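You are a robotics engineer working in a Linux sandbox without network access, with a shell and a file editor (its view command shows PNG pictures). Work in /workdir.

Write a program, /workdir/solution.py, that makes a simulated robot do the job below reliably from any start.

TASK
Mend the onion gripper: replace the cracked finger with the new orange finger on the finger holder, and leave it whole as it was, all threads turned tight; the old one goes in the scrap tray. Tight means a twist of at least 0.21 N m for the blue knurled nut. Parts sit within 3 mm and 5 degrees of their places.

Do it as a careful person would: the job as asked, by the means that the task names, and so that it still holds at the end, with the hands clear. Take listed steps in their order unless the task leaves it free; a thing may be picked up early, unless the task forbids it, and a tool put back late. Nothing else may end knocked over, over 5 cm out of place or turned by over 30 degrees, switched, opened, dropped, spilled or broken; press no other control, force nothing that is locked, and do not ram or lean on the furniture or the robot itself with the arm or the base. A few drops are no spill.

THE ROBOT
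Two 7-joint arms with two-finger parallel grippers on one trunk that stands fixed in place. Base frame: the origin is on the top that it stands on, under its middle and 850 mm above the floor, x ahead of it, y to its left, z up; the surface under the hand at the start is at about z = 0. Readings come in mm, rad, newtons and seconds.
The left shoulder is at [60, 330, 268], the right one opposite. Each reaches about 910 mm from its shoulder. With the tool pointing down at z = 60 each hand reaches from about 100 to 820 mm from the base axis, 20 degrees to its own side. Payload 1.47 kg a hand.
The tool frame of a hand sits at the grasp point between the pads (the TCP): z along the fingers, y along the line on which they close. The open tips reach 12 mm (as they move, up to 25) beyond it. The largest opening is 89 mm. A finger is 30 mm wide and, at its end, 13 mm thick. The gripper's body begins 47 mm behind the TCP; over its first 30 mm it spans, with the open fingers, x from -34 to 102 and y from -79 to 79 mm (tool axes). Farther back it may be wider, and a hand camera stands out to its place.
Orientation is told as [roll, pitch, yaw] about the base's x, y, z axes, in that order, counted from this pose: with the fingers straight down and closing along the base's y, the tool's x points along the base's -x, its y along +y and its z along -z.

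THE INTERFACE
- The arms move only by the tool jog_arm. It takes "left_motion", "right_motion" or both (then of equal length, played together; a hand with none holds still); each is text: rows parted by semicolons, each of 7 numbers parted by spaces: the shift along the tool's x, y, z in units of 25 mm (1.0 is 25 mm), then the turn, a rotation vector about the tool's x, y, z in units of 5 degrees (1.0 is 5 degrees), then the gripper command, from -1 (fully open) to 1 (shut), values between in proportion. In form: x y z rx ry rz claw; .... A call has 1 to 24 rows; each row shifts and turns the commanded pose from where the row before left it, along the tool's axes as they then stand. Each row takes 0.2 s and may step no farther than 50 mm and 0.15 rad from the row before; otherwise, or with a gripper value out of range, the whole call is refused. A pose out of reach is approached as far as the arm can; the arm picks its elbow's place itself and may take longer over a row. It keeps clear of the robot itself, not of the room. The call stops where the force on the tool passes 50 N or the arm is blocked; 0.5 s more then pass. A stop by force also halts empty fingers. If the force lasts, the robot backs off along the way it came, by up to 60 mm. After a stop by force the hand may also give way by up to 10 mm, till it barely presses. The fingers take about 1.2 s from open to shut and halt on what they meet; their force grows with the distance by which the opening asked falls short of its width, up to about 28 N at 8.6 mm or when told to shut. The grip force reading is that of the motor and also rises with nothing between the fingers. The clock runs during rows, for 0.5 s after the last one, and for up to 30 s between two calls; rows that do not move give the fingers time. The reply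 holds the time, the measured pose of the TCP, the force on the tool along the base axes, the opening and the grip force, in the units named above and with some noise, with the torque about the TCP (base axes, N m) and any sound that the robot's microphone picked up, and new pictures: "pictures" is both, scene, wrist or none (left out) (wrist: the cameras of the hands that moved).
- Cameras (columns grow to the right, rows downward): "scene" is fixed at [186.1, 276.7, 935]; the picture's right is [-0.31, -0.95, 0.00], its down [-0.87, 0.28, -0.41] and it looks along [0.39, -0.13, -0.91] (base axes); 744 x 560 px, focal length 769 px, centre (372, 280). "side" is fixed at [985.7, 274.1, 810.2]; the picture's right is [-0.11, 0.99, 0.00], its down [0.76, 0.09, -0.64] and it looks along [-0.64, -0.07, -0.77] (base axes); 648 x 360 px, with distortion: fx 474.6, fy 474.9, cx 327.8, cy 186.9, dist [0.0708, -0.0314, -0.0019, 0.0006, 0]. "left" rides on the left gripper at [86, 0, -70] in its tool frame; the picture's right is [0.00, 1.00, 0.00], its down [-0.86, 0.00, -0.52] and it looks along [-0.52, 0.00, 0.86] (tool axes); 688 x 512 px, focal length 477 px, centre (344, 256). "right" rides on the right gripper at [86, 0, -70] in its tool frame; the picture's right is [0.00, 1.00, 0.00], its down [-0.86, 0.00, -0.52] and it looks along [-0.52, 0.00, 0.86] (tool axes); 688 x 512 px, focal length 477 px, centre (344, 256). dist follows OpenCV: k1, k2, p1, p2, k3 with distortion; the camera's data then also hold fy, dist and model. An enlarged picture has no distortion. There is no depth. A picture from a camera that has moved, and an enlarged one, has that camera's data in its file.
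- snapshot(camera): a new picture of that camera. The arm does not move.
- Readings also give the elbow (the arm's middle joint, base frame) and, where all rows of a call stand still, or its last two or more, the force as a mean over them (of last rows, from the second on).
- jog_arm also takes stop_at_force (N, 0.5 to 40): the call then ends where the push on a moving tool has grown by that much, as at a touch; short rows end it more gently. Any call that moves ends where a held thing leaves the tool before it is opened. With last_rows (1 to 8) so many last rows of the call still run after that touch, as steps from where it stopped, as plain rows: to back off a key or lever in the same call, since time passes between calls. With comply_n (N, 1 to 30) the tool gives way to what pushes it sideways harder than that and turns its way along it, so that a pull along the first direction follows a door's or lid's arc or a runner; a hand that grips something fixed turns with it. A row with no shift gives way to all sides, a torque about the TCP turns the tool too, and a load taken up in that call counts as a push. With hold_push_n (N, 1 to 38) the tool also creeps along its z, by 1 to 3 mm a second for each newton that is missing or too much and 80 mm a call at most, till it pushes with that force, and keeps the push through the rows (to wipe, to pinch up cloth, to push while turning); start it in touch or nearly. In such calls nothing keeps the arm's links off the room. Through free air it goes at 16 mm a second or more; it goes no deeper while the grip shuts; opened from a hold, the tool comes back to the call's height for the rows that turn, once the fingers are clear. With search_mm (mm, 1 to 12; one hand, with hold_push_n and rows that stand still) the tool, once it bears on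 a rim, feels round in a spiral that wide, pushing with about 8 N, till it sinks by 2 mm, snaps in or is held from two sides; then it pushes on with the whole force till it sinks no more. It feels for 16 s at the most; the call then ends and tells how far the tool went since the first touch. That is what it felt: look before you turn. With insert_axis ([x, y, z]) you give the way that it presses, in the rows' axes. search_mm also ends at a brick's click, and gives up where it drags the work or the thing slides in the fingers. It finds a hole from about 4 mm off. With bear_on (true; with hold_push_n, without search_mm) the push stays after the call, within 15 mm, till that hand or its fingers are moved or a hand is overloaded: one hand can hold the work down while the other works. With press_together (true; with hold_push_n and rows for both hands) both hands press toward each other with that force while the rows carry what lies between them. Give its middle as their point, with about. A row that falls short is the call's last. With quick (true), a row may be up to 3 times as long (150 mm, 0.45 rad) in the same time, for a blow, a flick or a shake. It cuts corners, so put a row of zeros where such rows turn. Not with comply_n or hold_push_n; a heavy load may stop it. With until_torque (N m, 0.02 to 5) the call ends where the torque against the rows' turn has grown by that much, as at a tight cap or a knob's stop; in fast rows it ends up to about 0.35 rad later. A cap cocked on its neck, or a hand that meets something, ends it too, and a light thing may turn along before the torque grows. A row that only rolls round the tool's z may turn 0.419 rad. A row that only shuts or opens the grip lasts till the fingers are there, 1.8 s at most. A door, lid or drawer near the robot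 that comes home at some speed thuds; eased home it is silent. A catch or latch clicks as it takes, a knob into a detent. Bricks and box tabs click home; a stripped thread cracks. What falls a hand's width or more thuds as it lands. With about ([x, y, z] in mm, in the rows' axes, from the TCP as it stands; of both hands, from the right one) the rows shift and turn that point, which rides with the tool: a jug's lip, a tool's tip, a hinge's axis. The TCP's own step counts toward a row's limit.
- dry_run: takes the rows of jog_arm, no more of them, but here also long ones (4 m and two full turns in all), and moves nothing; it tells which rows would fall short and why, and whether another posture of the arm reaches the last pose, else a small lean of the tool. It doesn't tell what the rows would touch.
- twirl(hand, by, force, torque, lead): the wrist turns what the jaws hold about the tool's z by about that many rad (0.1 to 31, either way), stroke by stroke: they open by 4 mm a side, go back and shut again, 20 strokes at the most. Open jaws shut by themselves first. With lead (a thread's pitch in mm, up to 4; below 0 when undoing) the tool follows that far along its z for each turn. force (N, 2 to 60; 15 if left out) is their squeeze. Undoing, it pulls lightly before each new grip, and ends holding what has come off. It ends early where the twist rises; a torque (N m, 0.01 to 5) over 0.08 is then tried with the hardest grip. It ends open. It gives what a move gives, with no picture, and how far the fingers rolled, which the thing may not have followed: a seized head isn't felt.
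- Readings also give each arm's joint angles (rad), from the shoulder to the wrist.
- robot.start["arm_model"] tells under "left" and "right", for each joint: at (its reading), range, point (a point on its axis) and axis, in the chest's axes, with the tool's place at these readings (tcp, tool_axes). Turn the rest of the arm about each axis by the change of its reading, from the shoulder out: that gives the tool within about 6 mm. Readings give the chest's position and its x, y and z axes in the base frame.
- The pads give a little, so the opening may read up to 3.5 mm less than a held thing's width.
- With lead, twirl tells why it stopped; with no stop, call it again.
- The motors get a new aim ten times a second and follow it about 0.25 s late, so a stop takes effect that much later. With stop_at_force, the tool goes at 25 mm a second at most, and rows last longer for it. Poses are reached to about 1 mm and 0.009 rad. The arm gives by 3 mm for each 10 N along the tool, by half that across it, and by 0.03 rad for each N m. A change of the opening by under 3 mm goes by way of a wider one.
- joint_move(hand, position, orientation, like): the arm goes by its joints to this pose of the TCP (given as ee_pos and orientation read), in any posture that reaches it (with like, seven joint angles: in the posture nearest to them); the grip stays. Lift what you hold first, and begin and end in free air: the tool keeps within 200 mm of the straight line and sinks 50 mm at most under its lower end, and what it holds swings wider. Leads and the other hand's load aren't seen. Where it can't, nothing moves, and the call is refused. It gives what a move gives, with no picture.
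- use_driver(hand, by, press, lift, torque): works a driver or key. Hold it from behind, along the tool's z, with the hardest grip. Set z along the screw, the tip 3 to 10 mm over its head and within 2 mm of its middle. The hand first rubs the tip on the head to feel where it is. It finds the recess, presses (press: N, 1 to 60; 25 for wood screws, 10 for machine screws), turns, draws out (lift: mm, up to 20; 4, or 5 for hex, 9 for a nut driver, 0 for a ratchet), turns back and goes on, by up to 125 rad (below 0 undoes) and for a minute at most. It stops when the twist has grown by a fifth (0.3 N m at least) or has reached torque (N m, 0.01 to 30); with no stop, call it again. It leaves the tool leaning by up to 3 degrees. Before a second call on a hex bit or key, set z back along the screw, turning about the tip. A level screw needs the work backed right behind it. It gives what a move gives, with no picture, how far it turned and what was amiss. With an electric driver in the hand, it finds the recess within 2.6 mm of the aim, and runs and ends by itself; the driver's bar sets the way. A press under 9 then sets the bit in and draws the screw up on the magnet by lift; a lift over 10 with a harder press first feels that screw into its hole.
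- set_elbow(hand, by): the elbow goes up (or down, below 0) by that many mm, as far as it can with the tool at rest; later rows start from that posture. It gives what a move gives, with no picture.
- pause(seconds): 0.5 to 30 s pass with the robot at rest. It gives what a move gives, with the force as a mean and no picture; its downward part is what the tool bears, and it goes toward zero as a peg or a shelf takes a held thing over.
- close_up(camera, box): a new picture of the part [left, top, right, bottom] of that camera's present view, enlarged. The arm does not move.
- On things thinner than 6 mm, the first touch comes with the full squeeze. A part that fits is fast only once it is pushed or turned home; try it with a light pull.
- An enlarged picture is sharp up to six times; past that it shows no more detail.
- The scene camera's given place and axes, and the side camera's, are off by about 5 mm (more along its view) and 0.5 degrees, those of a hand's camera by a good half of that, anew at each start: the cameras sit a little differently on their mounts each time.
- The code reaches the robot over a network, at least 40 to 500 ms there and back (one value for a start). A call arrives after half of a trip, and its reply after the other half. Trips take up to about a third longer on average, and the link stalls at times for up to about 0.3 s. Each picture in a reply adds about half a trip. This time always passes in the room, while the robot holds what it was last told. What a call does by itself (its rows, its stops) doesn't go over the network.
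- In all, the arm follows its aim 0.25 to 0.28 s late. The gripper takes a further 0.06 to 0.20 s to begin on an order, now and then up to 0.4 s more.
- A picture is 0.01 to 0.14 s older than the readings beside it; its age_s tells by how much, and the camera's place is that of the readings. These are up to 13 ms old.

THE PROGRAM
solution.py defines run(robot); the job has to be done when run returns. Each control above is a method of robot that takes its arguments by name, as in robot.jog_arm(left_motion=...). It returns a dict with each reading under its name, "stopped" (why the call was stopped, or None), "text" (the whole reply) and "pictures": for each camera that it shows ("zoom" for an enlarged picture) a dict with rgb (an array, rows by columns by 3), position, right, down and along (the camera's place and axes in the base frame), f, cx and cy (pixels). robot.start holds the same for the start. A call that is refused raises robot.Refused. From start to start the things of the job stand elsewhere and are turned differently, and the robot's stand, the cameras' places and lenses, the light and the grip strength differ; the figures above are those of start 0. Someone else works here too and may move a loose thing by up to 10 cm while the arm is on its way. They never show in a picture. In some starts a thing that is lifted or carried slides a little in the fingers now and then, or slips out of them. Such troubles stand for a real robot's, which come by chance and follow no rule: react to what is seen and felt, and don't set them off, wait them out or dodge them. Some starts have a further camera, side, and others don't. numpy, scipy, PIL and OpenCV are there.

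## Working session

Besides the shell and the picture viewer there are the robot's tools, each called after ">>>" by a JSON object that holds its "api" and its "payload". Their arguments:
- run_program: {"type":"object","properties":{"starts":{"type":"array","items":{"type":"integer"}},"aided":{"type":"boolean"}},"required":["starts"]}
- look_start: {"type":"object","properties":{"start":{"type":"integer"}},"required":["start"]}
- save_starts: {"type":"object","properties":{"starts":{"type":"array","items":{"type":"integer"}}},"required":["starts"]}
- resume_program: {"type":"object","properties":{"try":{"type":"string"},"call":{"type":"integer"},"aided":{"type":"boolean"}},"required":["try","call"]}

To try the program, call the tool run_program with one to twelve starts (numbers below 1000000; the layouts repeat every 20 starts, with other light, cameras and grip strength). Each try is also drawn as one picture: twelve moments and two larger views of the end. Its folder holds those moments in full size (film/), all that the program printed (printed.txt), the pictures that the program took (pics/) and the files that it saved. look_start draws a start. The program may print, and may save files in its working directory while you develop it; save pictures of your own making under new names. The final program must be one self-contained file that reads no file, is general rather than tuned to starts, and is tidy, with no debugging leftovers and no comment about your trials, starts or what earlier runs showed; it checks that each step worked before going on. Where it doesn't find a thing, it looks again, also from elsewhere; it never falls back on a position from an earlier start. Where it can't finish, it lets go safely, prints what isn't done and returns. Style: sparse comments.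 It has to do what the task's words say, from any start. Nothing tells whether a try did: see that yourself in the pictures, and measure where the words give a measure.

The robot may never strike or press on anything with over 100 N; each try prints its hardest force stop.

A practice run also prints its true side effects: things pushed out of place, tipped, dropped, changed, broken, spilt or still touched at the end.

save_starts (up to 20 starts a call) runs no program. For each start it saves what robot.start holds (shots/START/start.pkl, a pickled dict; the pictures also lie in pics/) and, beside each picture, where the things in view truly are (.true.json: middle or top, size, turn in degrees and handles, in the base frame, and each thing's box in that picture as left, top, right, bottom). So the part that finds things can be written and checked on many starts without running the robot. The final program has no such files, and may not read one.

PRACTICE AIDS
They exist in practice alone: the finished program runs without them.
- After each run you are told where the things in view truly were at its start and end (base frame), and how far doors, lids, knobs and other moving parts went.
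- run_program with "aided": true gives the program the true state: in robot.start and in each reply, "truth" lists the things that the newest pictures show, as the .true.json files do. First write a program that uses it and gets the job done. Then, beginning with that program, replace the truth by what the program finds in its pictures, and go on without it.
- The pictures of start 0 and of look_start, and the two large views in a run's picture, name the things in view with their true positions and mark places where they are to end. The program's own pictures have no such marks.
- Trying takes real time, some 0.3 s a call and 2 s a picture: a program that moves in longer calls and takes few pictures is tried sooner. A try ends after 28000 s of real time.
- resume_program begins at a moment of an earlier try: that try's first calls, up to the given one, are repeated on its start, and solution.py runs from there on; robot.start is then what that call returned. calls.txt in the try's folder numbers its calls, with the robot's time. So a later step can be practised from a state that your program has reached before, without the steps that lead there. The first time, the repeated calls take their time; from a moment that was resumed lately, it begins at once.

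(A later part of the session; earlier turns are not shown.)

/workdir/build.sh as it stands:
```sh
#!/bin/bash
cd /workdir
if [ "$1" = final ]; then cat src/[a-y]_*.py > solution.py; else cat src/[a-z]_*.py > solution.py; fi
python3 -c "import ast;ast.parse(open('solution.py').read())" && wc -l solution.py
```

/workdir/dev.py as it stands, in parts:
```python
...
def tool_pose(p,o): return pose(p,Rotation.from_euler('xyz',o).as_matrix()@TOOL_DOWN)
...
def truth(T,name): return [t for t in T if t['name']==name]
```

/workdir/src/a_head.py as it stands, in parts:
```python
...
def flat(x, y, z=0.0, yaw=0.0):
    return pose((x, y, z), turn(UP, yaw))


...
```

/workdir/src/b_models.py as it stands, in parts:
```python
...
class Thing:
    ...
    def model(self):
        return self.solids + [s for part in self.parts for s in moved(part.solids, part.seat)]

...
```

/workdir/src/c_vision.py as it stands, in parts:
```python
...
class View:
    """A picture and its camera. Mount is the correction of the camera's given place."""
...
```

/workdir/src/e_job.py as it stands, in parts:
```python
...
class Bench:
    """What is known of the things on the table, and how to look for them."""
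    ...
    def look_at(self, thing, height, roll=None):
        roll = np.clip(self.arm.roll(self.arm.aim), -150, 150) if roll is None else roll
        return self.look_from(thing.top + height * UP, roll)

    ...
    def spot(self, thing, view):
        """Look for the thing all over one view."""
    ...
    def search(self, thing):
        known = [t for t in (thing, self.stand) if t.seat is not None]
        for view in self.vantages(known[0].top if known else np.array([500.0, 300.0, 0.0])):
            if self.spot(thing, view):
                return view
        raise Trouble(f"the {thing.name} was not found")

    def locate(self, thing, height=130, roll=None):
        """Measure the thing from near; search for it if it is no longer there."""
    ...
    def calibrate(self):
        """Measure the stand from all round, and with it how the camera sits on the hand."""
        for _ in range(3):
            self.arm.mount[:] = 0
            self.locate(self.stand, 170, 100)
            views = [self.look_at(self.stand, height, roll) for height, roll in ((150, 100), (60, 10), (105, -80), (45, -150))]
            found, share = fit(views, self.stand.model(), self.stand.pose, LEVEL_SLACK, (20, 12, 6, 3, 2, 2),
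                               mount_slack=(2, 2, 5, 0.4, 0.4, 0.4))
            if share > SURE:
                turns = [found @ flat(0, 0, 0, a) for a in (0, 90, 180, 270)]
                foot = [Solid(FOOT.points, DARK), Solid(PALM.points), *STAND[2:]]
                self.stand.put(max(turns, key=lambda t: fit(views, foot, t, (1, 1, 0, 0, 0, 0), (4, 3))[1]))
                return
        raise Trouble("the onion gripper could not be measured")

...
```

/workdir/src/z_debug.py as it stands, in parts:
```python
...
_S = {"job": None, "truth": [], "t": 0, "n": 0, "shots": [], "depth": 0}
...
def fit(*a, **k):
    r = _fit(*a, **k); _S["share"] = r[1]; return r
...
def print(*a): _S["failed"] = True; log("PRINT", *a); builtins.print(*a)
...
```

```bash
cd /workdir && cat src/z_debug.py dev.py lg.sh; ls runs
```

```text
# ================================================================ development only
import builtins, pickle, time, traceback
_log = open("log.txt", "w")
np.set_printoptions(precision=1, suppress=True, linewidth=220)
_S = {"job": None, "truth": [], "t": 0, "n": 0, "shots": [], "depth": 0}
def log(*a): builtins.print("%6.1f #%d" % (_S["t"], _S["n"]), " " * _S["depth"], *a, file=_log, flush=True)
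def ps(p): return "none" if p is None else "[%.1f %.1f %.1f y%.1f l%.1f]" % (*p[:3, 3], heading(p[:, 0]), lean(p))
_NAMES = {"onion gripper": "onion gripper", "finger holder": "finger holder", "scrap tray": "scrap tray", "nut": "blue knurled nut", "cover": "round cover", "cracked finger": "cracked finger", "new finger": "orange finger"}
_CEN = {"onion gripper": (-17.5, 0, 76.5), "finger holder": (0, 0, 47), "scrap tray": (0, 0, 13), "nut": (0, 0, 8), "cover": (0, 0, 8.5), "cracked finger": (0, 0, -32), "new finger": (0, 0, -32)}
def vs(thing):
    if thing.seat is None: return thing.name + " unknown"
    c = apply(thing.pose, _CEN[thing.name]); t = [x for x in _S["truth"] if x["name"] == _NAMES[thing.name] and "centre" in x]
    if not t: return "%s %s" % (thing.name, ps(thing.pose))
    t = min(t, key=lambda x: np.linalg.norm(c - x["centre"]))
    return "%s %s err %s true yaw %s tilt %s" % (thing.name, ps(thing.pose), c - t["centre"], t["yaw"], t.get("tilt"))
class Spy:
    def __init__(s, r): s.r, s.start, s.Refused, s.seen = r, r.start, r.Refused, r.start
    def __getattr__(s, name):
        def call(**kw):
            out = getattr(s.r, name)(**kw); _S["n"] += 1; _S["t"] = out.get("t", _S["t"])
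            if "left_ee_pos" in out: s.seen = out
            if out.get("pictures") and _S["job"]:
                _S["truth"] = out.get("truth") or []
                j = _S["job"]
                for cam, p in out["pictures"].items():
                    if cam in ("left", "right"):
                        p = dict(p); p["rgb"] = cv2.imencode(".png", np.asarray(p["rgb"], np.uint8))[1]
                        _S["shots"].append(dict(n=_S["n"], cam=cam, pic=p, truth=_S["truth"], pos=s.seen[cam + "_ee_pos"], ori=s.seen[cam + "_orientation"], width=s.seen[cam + "_width"], mount=j.arm.mount.copy(), held=[(q.name, q.seat) for q in j.arm.parts]))
            if name == "dry_run":
                if "fall short" in out["text"]: log("dry:", out["text"][:150])
            elif name != "snapshot":
                extra = [l.replace("the commanded pose", "cp")[:120] for l in out["text"].split("\n") if not l.startswith(("left_", "right_", "t:", "chest", "left joints", "right joints"))]
                h = "right" if "right_motion" in kw and "left_motion" not in kw else "left"
                opts = {k: v for k, v in kw.items() if "motion" not in k}
                log("  .", name[:5], h[0], opts or "", out[h + "_ee_pos"], np.round(np.degrees(out[h + "_orientation"]), 1), "F", out[h + "_force"], "Tz", out[h + "_ft_torque"][2], "w", out[h + "_width"], "j7", out[h + "_joint angles"][6], extra or "")
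            return out
        return call
def _wrap(name, after=None):
    f = getattr(Job, name)
    def g(self, *a, **k):
        if not after: log(">", name, *[x.name for x in a if isinstance(x, Thing)])
        _S["depth"] += not after
        try: r = f(self, *a, **k)
        finally: _S["depth"] -= not after
        if after: log(name, "share %.2f" % _S.get("share", 0), after(self, r, *a))
        return r
    setattr(Job, name, g)
_fit = fit
def fit(*a, **k):
    r = _fit(*a, **k); _S["share"] = r[1]; return r
for _n in dir(Job):
    if _n in "search locate calibrate survey pick set_aside fit_in undo_nut tighten_nut scrap find_cracked fetch recover upright inspect hand_over find_part".split(): _wrap(_n)
_wrap("refit", lambda s, r, t, *a: "%s %s" % (r, vs(t)))
_wrap("spot", lambda s, r, t, *a: "%s %s" % (r, vs(t)))
_wrap("check_hold", lambda s, r, *a: "held %s %s" % (ps(pose((0, 0, 0), TOOL_DOWN) @ s.arm.parts[0].seat), vs(s.arm.parts[0])))
_wrap("calibrate", lambda s, r, *a: "%s mount %s" % (vs(s.stand), s.arm.mount))
_init = Job.__init__
def _job_init(self, robot): _init(self, robot); _S["job"] = self
Job.__init__ = _job_init
_run = run
def print(*a): _S["failed"] = True; log("PRINT", *a); builtins.print(*a)
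def run(robot):
    try: _run(Spy(robot))
    except Exception: log(traceback.format_exc()); builtins.print(traceback.format_exc()[-600:])
    j = _S["job"]
    if _S.get("failed"):
        try:
            for p in list(j.arm.parts): p.put(None)
            j.arm.grip(89); here = j.arm.pose[:3, 3]
            for roll in (85, -95):
                j.look_from(np.r_[here[:2], 350] + 90 * j.arm.rolled(here, roll)[:3, 0], roll)
                log("TRUTH", [(x["name"], x["centre"], x["yaw"], x.get("tilt")) for x in _S["truth"] if "centre" in x and x["name"] != "onion"])
            j.robot.snapshot(camera="scene")
        except Exception: log(traceback.format_exc())
    pickle.dump(_S["shots"], open("shots.pkl", "wb"))
import glob,pickle,json,sys
src=''.join(open(f).read() for f in sorted(glob.glob('/workdir/src/[a-y]_*.py')))
exec(compile(src,'solution','exec'))
np.set_printoptions(precision=2,suppress=True,linewidth=170)
def tool_pose(p,o): return pose(p,Rotation.from_euler('xyz',o).as_matrix()@TOOL_DOWN)
def draw(view,items,scale=2,box_=None,allsil=True):
    im=cv2.resize(np.clip(view.rgb,0,255).astype(np.uint8)[...,::-1],None,fx=scale,fy=scale,interpolation=cv2.INTER_CUBIC).copy()
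    for solids,frame in items:
        for s in solids:
            px=(view.project(apply(frame,s.points))+.5)*scale-.5
            h=cv2.convexHull(px.astype(np.float32))
            cv2.polylines(im,[np.round(h*16).astype(np.int32)],True,(0,255,0) if s.tint else (255,0,255),1,cv2.LINE_AA,4)
    if box_: im=im[box_[1]*scale:box_[3]*scale,box_[0]*scale:box_[2]*scale]
    return im
def sheet(path,ims,cols,size=None):
    if size: ims=[cv2.resize(i,size,interpolation=cv2.INTER_AREA) for i in ims]
    h=max(i.shape[0] for i in ims);w=max(i.shape[1] for i in ims)
    ims=[cv2.copyMakeBorder(i,0,h-i.shape[0],0,w-i.shape[1],0) for i in ims]
    while len(ims)%cols: ims.append(ims[0]*0)
    cv2.imwrite(path,np.vstack([np.hstack(ims[i:i+cols]) for i in range(0,len(ims),cols)]))
def truth(T,name): return [t for t in T if t['name']==name]
#!/bin/bash
# lg.sh run from to [all]
sed -e 's/\["stopped in row \([0-9]*\) (left hand): the force on the tool changed by as much as was asked.*/TOUCH\1/' -e "s/{'stop_at_force': \([0-9.]*\)}/f\1/" -e 's/  */ /g' -e 's/\. jog_a l/./' /workdir/runs/$1/log.txt | awk -v a=$2 -v b=$3 '{n=substr($2,2)+0} n>=a&&n<=b' | cut -c1-${4:-190}
002_start3
003_start3
004_start3
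005_start3
006_start3
007_start22
007_start25
007_start28
007_start30
007_start33
007_start34
007_start35
007_start37
007_start39
007_start47
008_start16
008_start3
009_start3
010_start3
011_start0
011_start1
012_start10
012_start11
012_start13
012_start14
012_start2
012_start3
012_start4
012_start5
012_start6
012_start7
012_start8
012_start9
```

View /workdir/start0/pics/000_scene.png

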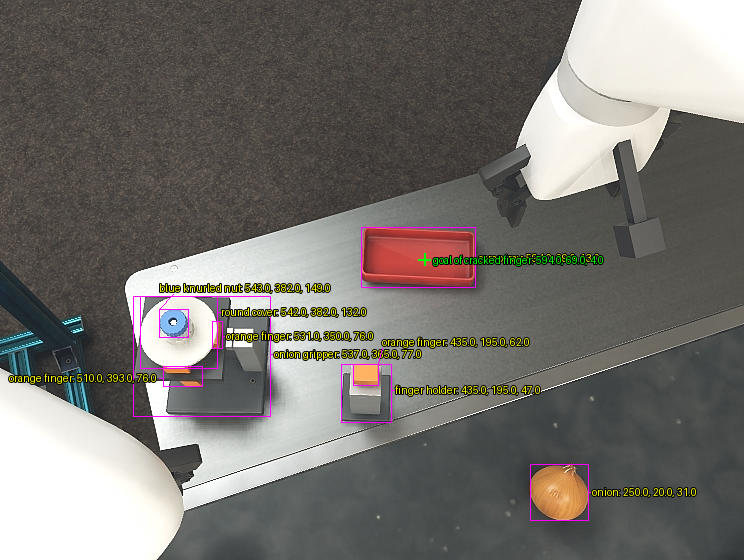

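```bash
cd /workdir && ls runs/012_start5 runs/012_start5/film | head -40; grep -v "  \. " runs/012_start9/log.txt | cut -c1-200 | head -40; nproc; free -g
```

```text
runs/012_start5:
calls.txt
film
film.png
log.txt
pics
printed.txt
shots.pkl
solution.py

runs/012_start5/film:
00_0s.png
01_34s.png
02_66s.png
03_87s.png
04_110s.png
05_139s.png
06_186s.png
07_232s.png
08_290s.png
09_359s.png
10_479s.png
11_565s.png
   2.5 #1  spot share 0.56 True onion gripper [514.9 370.4 0.0 y76.2 l0.0]
   2.5 #1  > calibrate
   2.5 #1   > locate onion gripper
   9.2 #3    refit share 0.52 False onion gripper [514.9 370.4 0.0 y76.2 l0.0] err [ 1.7  0.4 -0.5] true yaw 166.0 tilt 0
   9.2 #3    spot share 0.56 True onion gripper [513.6 366.8 0.0 y76.1 l0.0] err [ 0.4 -3.2 -0.5] true yaw 166.0 tilt 0
  14.1 #5    refit share 0.46 False onion gripper [513.6 366.8 0.0 y76.1 l0.0] err [ 0.4 -3.2 -0.5] true yaw 166.0 tilt 0
  14.1 #5    > search onion gripper
  16.3 #7     spot share 0.52 True onion gripper [513.6 366.8 0.0 y76.1 l0.0] err [ 0.4 -3.2 -0.5] true yaw 166.0 tilt 0
  21.3 #9    refit share 0.48 False onion gripper [513.6 366.8 0.0 y76.1 l0.0] err [ 0.4 -3.2 -0.5] true yaw 166.0 tilt 0
  21.3 #9    spot share 0.54 True onion gripper [513.8 366.6 0.0 y76.1 l0.0] err [ 0.6 -3.4 -0.5] true yaw 166.0 tilt 0
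  26.0 #11    refit share 0.45 False onion gripper [513.8 366.6 0.0 y76.1 l0.0] err [ 0.6 -3.4 -0.5] true yaw 166.0 tilt 0
  26.0 #11    > search onion gripper
  27.9 #13     spot share 0.56 True onion gripper [513.5 367.0 0.0 y76.1 l0.0] err [ 0.3 -3.  -0.5] true yaw 166.0 tilt 0
  32.8 #15    refit share 0.49 False onion gripper [513.5 367.0 0.0 y76.1 l0.0] err [ 0.3 -3.  -0.5] true yaw 166.0 tilt 0
  32.8 #15    spot share 0.54 True onion gripper [513.4 366.4 0.0 y76.0 l0.0] err [ 0.2 -3.6 -0.5] true yaw 166.0 tilt 0
  37.4 #17    refit share 0.47 False onion gripper [513.4 366.4 0.0 y76.0 l0.0] err [ 0.2 -3.6 -0.5] true yaw 166.0 tilt 0
  37.4 #17    > search onion gripper
  39.4 #19     spot share 0.57 True onion gripper [513.7 366.8 0.0 y76.1 l0.0] err [ 0.6 -3.2 -0.5] true yaw 166.0 tilt 0
  45.0 #21    refit share 0.52 False onion gripper [513.7 366.8 0.0 y76.1 l0.0] err [ 0.6 -3.2 -0.5] true yaw 166.0 tilt 0
  45.0 #21    spot share 0.55 True onion gripper [513.5 366.6 0.0 y76.1 l0.0] err [ 0.3 -3.4 -0.5] true yaw 166.0 tilt 0
  50.5 #23    refit share 0.51 False onion gripper [513.5 366.6 0.0 y76.1 l0.0] err [ 0.3 -3.4 -0.5] true yaw 166.0 tilt 0
  50.5 #23    > search onion gripper
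  53.2 #25     spot share 0.56 True onion gripper [513.6 366.8 0.0 y76.1 l0.0] err [ 0.4 -3.2 -0.5] true yaw 166.0 tilt 0
  53.2 #25  PRINT Not done: the onion gripper could not be measured
  60.3 #28  TRUTH [('onion gripper', [509.0, 353.0, 77.0], 166.0, 0), ('orange finger', [505.0, 337.0, 76.0], 166.0, 0), ('orange finger', [546.0, 362.0, 76.0], -104.0, 0), ('orange finger', [480.0, 3
  68.2 #31  TRUTH [('onion gripper', [509.0, 353.0, 77.0], 166.0, 0), ('orange finger', [505.0, 337.0, 76.0], 166.0, 0), ('orange finger', [546.0, 362.0, 76.0], -104.0, 0), ('orange finger', [502.0, 1
2
               total        used        free      shared  buff/cache   available
Mem:               3           0           3           0           0           3
Swap:              0           0           0
```

```bash
cd /workdir && grep -v "  \. " runs/012_start5/log.txt | sed 's/  */ /g' | cut -c1-170
```

```text
 2.6 #1 spot share 0.54 True onion gripper [569.0 395.6 0.0 y86.5 l0.0]
 2.6 #1 > calibrate
 2.6 #1 > locate onion gripper
 8.6 #3 refit share 0.83 True onion gripper [572.1 400.8 0.0 y86.4 l0.0] err [-2. 3.4 -0.5] true yaw 177.0 tilt 0
 19.6 #11 calibrate share 0.00 onion gripper [573.8 397.5 0.0 y86.8 l0.0] err [-0.2 0. -0.5] true yaw 177.0 tilt 0 mount [ 0.2 -0.3 3. -0.5 0.3 0.2]
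 19.6 #11 > survey
 28.5 #14 spot share 0.00 True finger holder [517.0 136.9 0.0 y69.2 l0.0] err [-1. -3.1 0. ] true yaw 69.0 tilt 0
 28.5 #14 spot share 0.96 True scrap tray [639.7 138.3 0.0 y84.3 l0.0] err [-0.3 -3.7 -0. ] true yaw 84.0 tilt 0
 38.5 #18 refit share 0.67 True finger holder [517.7 139.9 0.0 y71.6 l0.0] err [-0.3 -0.1 -0. ] true yaw 69.0 tilt 0
 38.5 #18 refit share 0.71 True scrap tray [638.9 138.9 0.0 y85.2 l0.0] err [-1.1 -3.1 -0. ] true yaw 84.0 tilt 0
 38.5 #18 > undo_nut
 40.8 #19 > locate onion gripper
 43.2 #21 refit share 0.77 True onion gripper [574.1 398.7 0.0 y86.8 l0.0] err [ 0.1 1.2 -0.5] true yaw 177.0 tilt 0
 44.8 #23 refit share 0.73 True onion gripper [573.7 397.2 0.0 y86.7 l0.0] err [-0.3 -0.3 -0.5] true yaw 177.0 tilt 0
 48.9 #27 refit share 0.70 True onion gripper [573.2 396.8 0.0 y86.4 l0.0] err [-0.9 -0.7 -0.5] true yaw 177.0 tilt 0
 113.2 #45 refit share 0.68 True onion gripper [573.4 397.6 0.0 y86.7 l0.0] err [-0.6 0.1 -0.5] true yaw 177.0 tilt 0
 124.7 #52 refit share 0.69 True onion gripper [573.5 397.7 0.0 y86.7 l0.0] err [-0.5 0.2 -0.5] true yaw 177.0 tilt 0
 138.5 #61 refit share 0.69 True onion gripper [574.0 397.2 0.0 y86.5 l0.0] err [-0. -0.2 -0.5] true yaw 177.0 tilt 0
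 151.9 #70 refit share 0.69 True onion gripper [573.4 397.1 0.0 y86.7 l0.0] err [-0.6 -0.3 -0.5] true yaw 177.0 tilt 0
 165.6 #79 refit share 0.71 True onion gripper [574.0 397.1 0.0 y86.4 l0.0] err [-0.1 -0.4 -0.5] true yaw 177.0 tilt 0
 179.4 #88 refit share 0.70 True onion gripper [574.1 397.4 0.0 y86.6 l0.0] err [ 0.1 -0.1 -0.5] true yaw 177.0 tilt 0
 192.7 #97 refit share 0.69 True onion gripper [573.6 397.0 0.0 y86.8 l0.0] err [-0.4 -0.4 -0.5] true yaw 177.0 tilt 0
 205.8 #106 refit share 0.71 True onion gripper [573.4 397.0 0.0 y86.8 l0.0] err [-0.6 -0.5 -0.5] true yaw 177.0 tilt 0
 215.8 #112 > set_aside
 215.8 #113 check_hold share 0.13 held [2.1 -0.6 -29.0 y107.7 l0.3] nut [575.2 395.5 175.7 y86.3 l0.2] err [ 0.2 -0.5 -1.3] true yaw 86.0 tilt 0
 220.6 #116 check_hold share 0.76 held [1.4 -0.4 -29.0 y107.6 l0.2] nut [485.6 255.9 175.3 y39.4 l0.4] err [-0.5 -0.2 -1.7] true yaw 39.0 tilt 0
 233.2 #120 > pick cover
 234.4 #122 > locate onion gripper
 237.1 #124 refit share 0.85 True onion gripper [573.7 398.2 0.0 y86.8 l0.0] err [-0.3 0.7 -0.5] true yaw 177.0 tilt 0
 239.6 #128 refit share 0.79 True onion gripper [573.3 398.2 0.0 y86.6 l0.0] err [-0.7 0.7 -0.5] true yaw 177.0 tilt 0
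 248.9 #133 > set_aside
 248.9 #134 check_hold share 0.96 held [0.1 -0.5 -29.6 y-179.0 l0.9] cover [572.6 397.7 169.6 y86.5 l0.6] err [-0.4 0.8 0.1] true yaw 177.0 tilt 0
 253.3 #137 check_hold share 0.89 held [1.0 -1.2 -29.4 y-179.2 l1.4] cover [478.8 16.7 174.5 y16.5 l1.8] err [-0.4 0.6 1. ] true yaw 107.0 tilt 1
 265.4 #141 > find_cracked
 265.4 #141 > locate onion gripper
 269.1 #143 refit share 0.94 True onion gripper [573.3 398.4 0.0 y86.9 l0.0] err [-0.7 1. -0.5] true yaw 177.0 tilt 0
 269.1 #143 > pick cracked finger
 270.6 #145 > locate onion gripper
 272.1 #147 refit share 0.92 True onion gripper [573.7 397.7 0.0 y86.6 l0.0] err [-0.4 0.2 -0.5] true yaw 177.0 tilt 0
 275.4 #151 refit share 0.83 True onion gripper [573.5 398.0 0.0 y86.6 l0.0] err [-0.5 0.5 -0.5] true yaw 177.0 tilt 0
 286.2 #156 > scrap
 286.2 #156 > locate scrap tray
 290.0 #158 refit share 0.96 True scrap tray [638.8 139.9 0.0 y84.2 l0.0] err [-1.2 -2.1 -0. ] true yaw 84.0 tilt 0
 290.0 #158 check_hold share 0.80 held [1.3 -0.8 -30.5 y-90.1 l1.1] cracked finger [632.2 137.0 266.4 y146.0 l0.7] err [-0.6 -0.3 -1.6] true yaw 146.0 tilt 0
 290.0 #159 dry: left hand would fall short: row 3, 4 (row 3: the arm is stretched; short by 4.0 mm and 0.105 rad; another posture of the arm reaches the last pose)
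 295.9 #162 refit share 0.90 True scrap tray [639.3 143.6 0.0 y84.0 l0.0] err [-0.7 1.6 -0. ] true yaw 84.0 tilt 0
 312.1 #167 > pick new finger
 313.1 #169 > locate finger holder
 316.9 #171 refit share 1.00 True finger holder [518.9 140.2 0.0 y68.7 l0.0] err [ 0.9 0.2 -0. ] true yaw 69.0 tilt 0
 320.3 #175 refit share 0.95 True finger holder [519.4 140.6 0.0 y68.6 l0.0] err [ 1.4 0.6 -0. ] true yaw 69.0 tilt 0
 330.6 #180 > fit_in
 330.6 #181 check_hold share 0.83 held [2.1 -0.9 -29.4 y-89.5 l1.3] new finger [517.1 142.5 177.1 y68.3 l0.9] err [-0.7 1. -1.9] true yaw 68.0 tilt 0
 330.6 #182 > locate onion gripper
 335.1 #184 refit share 1.00 True onion gripper [574.1 397.2 0.0 y86.5 l0.0] err [ 0.1 -0.3 -0.5] true yaw 177.0 tilt 0
 335.1 #184 check_hold share 0.63 held [0.6 -0.7 -28.4 y-90.0 l0.9] new finger [571.3 395.7 266.0 y171.3 l0.9] err [-0.2 -0.1 -1. ] true yaw 171.0 tilt 1
 339.9 #187 check_hold share 0.81 held [-0.5 -0.7 -27.6 y-89.9 l1.0] new finger [574.5 430.4 204.0 y175.7 l0.4] err [-0.4 1.2 -1. ] true yaw 176.0 tilt 0
 339.9 #187 refit share 0.98 True onion gripper [573.6 398.0 0.0 y86.6 l0.0] err [-0.4 0.6 -0.5] true yaw 177.0 tilt 0
 345.9 #193 check_hold share 0.82 held [-0.3 -0.7 -27.3 y-89.8 l1.0] new finger [574.9 432.6 202.1 y175.8 l0.4] err [-1. 0.9 0.1] true yaw 176.0 tilt 1
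 345.9 #193 refit share 0.97 True onion gripper [573.7 397.7 0.0 y86.6 l0.0] err [-0.4 0.3 -0.5] true yaw 177.0 tilt 0
 358.8 #200 > pick cover
 359.8 #202 > locate cover
 363.1 #204 refit share 1.00 True cover [477.9 15.0 0.0 y19.2 l0.0] err [-1.1 -1. -0.5] true yaw 107.0 tilt 0
 370.9 #209 refit share 0.97 True cover [479.0 16.9 0.0 y19.4 l0.0] err [-0. 0.9 -0.5] true yaw 107.0 tilt 0
 378.7 #214 > fit_in
 378.7 #215 check_hold share 0.93 held [-0.6 -1.1 -29.9 y-179.1 l0.9] cover [480.0 18.1 14.9 y19.4 l0.6] err [ 0. 1.2 -0.6] true yaw 106.0 tilt 0
 378.7 #216 > locate onion gripper
 384.5 #218 refit share 0.92 True onion gripper [574.3 397.8 0.0 y86.5 l0.0] err [ 0.3 0.3 -0.5] true yaw 177.0 tilt 0
 384.5 #218 check_hold share 0.85 held [-1.9 -0.6 -29.6 y-179.1 l0.9] cover [572.1 395.9 265.5 y85.9 l0.5] err [-1. 0.9 0. ] true yaw 173.0 tilt 0
 387.5 #221 check_hold share 0.95 held [-1.2 -0.5 -30.0 y-179.0 l0.9] cover [573.1 396.2 168.8 y86.0 l0.2] err [-0.9 1.2 0.3] true yaw 173.0 tilt 1
 387.5 #221 refit share 0.73 True onion gripper [573.7 397.7 0.0 y86.0 l0.0] err [-0.6 0.2 -0.5] true yaw 177.0 tilt 0
 396.7 #227 > pick nut
 398.2 #229 > locate nut
 400.6 #231 refit share 0.70 True nut [483.8 257.8 0.0 y39.3 l0.0] err [ 0.8 -0.2 0. ] true yaw 39.0 tilt 0
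 408.5 #236 refit share 0.00 False nut [483.8 257.8 0.0 y39.3 l0.0] err [-55.2 6.8 0. ] true yaw 39.0 tilt 0
 410.7 #238 > locate nut
 412.4 #240 refit share 0.00 False nut [483.8 257.8 0.0 y39.3 l0.0] err [-55.2 6.8 0. ] true yaw 39.0 tilt 0
 412.4 #240 spot share 0.87 True nut [540.4 250.4 0.0 y19.1 l0.0] err [ 1.4 -0.6 -0. ] true yaw 39.0 tilt 0
 415.2 #242 refit share 0.77 True nut [539.5 251.3 0.0 y17.7 l0.0] err [ 0.5 0.3 -0. ] true yaw 39.0 tilt 0
 426.5 #247 refit share 0.96 True nut [539.8 251.7 0.0 y14.7 l0.0] err [ 0.8 0.7 -0. ] true yaw 39.0 tilt 0
 434.2 #252 > fit_in
 434.2 #253 check_hold share 0.54 held [2.4 -1.3 -30.0 y-135.1 l0.4] nut [539.3 254.3 12.9 y14.6 l0.2] err [-0.7 2.3 -2.1] true yaw 40.0 tilt 0
 434.2 #254 > locate onion gripper
 438.4 #256 refit share 0.98 True onion gripper [574.3 397.2 0.0 y86.4 l0.0] err [ 0.2 -0.2 -0.5] true yaw 177.0 tilt 0
 438.4 #256 check_hold share 0.83 held [1.4 -0.9 -29.6 y-135.1 l0.2] nut [571.3 397.0 270.5 y85.3 l0.2] err [-1.7 0. -1.5] true yaw 111.0 tilt 0
 441.5 #259 check_hold share 0.86 held [2.0 -1.2 -29.9 y-135.1 l0.5] nut [573.5 396.8 171.0 y85.6 l0.5] err [-1.5 -0.2 -2. ] true yaw 111.0 tilt 0
 441.5 #259 refit share 0.76 True onion gripper [573.5 397.6 0.0 y86.6 l0.0] err [-0.5 0.2 -0.5] true yaw 177.0 tilt 0
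 456.0 #265 > tighten_nut
 458.6 #268 refit share 0.55 False onion gripper [573.5 397.6 0.0 y86.6 l0.0] err [-0.5 0.2 -0.5] true yaw 177.0 tilt 0
 470.3 #275 refit share 0.61 True onion gripper [573.2 397.4 0.0 y86.5 l0.0] err [-0.9 -0.1 -0.5] true yaw 177.0 tilt 0
 482.0 #282 refit share 0.62 True onion gripper [573.1 397.4 0.0 y86.9 l0.0] err [-0.9 -0.1 -0.5] true yaw 177.0 tilt 0
 493.1 #289 refit share 0.61 True onion gripper [572.4 397.7 0.0 y86.6 l0.0] err [-1.7 0.3 -0.5] true yaw 177.0 tilt 0
 504.4 #296 refit share 0.61 True onion gripper [573.0 397.8 0.0 y86.5 l0.0] err [-1.1 0.3 -0.5] true yaw 177.0 tilt 0
 515.8 #303 refit share 0.64 True onion gripper [573.3 397.4 0.0 y86.6 l0.0] err [-0.8 -0.1 -0.5] true yaw 177.0 tilt 0
 527.1 #310 refit share 0.64 True onion gripper [573.1 398.0 0.0 y86.6 l0.0] err [-0.9 0.5 -0.5] true yaw 177.0 tilt 0
 538.6 #317 refit share 0.61 True onion gripper [573.0 397.3 0.0 y86.6 l0.0] err [-1. -0.2 -0.5] true yaw 177.0 tilt 0
 545.5 #324 refit share 0.75 True onion gripper [573.3 399.0 0.0 y86.5 l0.0] err [-0.8 1.6 -0.5] true yaw 177.0 tilt 0
 563.4 #328 > locate onion gripper
 565.2 #330 refit share 0.96 True onion gripper [574.0 397.4 0.0 y86.7 l0.0] err [-0. -0. -0.5] true yaw 177.0 tilt 0
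```

```bash
cd /workdir && cat > t4.py <<'E'
exec(open('dev.py').read())
import time
def mkview(s,mount=None):
    p=dict(s['pic']); p['rgb']=cv2.imdecode(p['rgb'],1)
    return View(p,np.zeros(6) if mount is None else mount,tool_pose(s['pos'],s['ori']),s['width'])
class R: start=pickle.load(open('shots/0/start.pkl','rb'))
for st in range(2,15):
    try: S=pickle.load(open(f'runs/012_start{st}/shots.pkl','rb'))
    except Exception: continue
    b=Bench(R); v=mkview(S[0]); t=truth(S[0]['truth'],'onion gripper')[0]
    g=flat(*t['centre'][:2],0,t['yaw']-90)@flat(17.5,0)
    out=[]
    for slack in ((8,8,0,0,0,6),(8,8,8,0,0,6),(8,8,8,1,1,6)):
        f,sh=fit([v],b.stand.model(),g,slack); out.append('%.2f z%.1f'%(sh,f[2,3]))
    print(st,out,S[-1]['mount'])
E
python3 t4.py
```

```text
2 ['0.83 z0.0', '0.95 z3.8', '0.96 z3.8'] [-0.72 -1.46  3.71  0.02 -0.04  0.03]
3 ['0.46 z0.0', '0.94 z6.2', '0.94 z6.2'] [0. 0. 0. 0. 0. 0.]
4 ['0.92 z0.0', '0.95 z2.4', '0.95 z2.4'] [ 0.88  0.94  3.61 -0.23  0.08 -0.06]
5 ['0.83 z0.0', '0.92 z2.3', '0.92 z2.3'] [ 0.22 -0.32  2.99 -0.51  0.32  0.17]
6 ['0.92 z0.0', '0.94 z-1.4', '0.94 z-1.5'] [-1.71 -1.06 -2.53  0.1  -0.31 -0.05]
7 ['0.80 z0.0', '0.88 z-2.5', '0.89 z-2.5'] [ 2.06  4.42 -0.52 -0.02  0.09 -0.1 ]
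8 ['0.94 z0.0', '0.95 z0.6', '0.94 z0.5'] [-0.27 -0.13  0.32  0.12 -0.23 -0.12]
9 ['0.50 z0.0', '0.96 z-6.4', '0.97 z-6.3'] [0. 0. 0. 0. 0. 0.]
10 ['0.92 z0.0', '0.94 z1.8', '0.93 z1.7'] [ 1.32  3.    2.77  0.64  0.19 -0.01]
11 ['0.94 z0.0', '0.96 z-1.6', '0.96 z-1.7'] [-0.51  1.05 -1.94  0.48  0.09  0.07]
13 ['0.82 z0.0', '0.90 z-1.6', '0.93 z-1.4'] [-1.08  3.47 -0.36  0.01  0.25  0.18]
14 ['0.90 z0.0', '0.97 z3.5', '0.97 z3.5'] [-0.17 -1.73  3.81 -0.17 -0.09 -0.03]
```

```bash
cd /workdir && python3 - <<'E'
import re
p='src/e_job.py'; s=open(p).read()
s=s.replace("""            self.locate(self.stand, 170, 100)
            views = [""","""            if self.stand.seat is None or not self.spot(self.stand, self.look_at(self.stand, 170, 100)):
                self.search(self.stand)
            views = [""")
open(p,'w').write(s)
p='src/z_debug.py'; s=open(p).read()
s=s.replace("""        _S["depth"] += not after
""","""        _S["depth"] += not after
        if after: _S["share"] = 0
""")
s=s.replace("""_S["share"] = r[1]; return r""","""_S["share"] = max(_S.get("share", 0), r[1]); return r""")
open(p,'w').write(s)
E
./build.sh
```

```text
1042 solution.py
```

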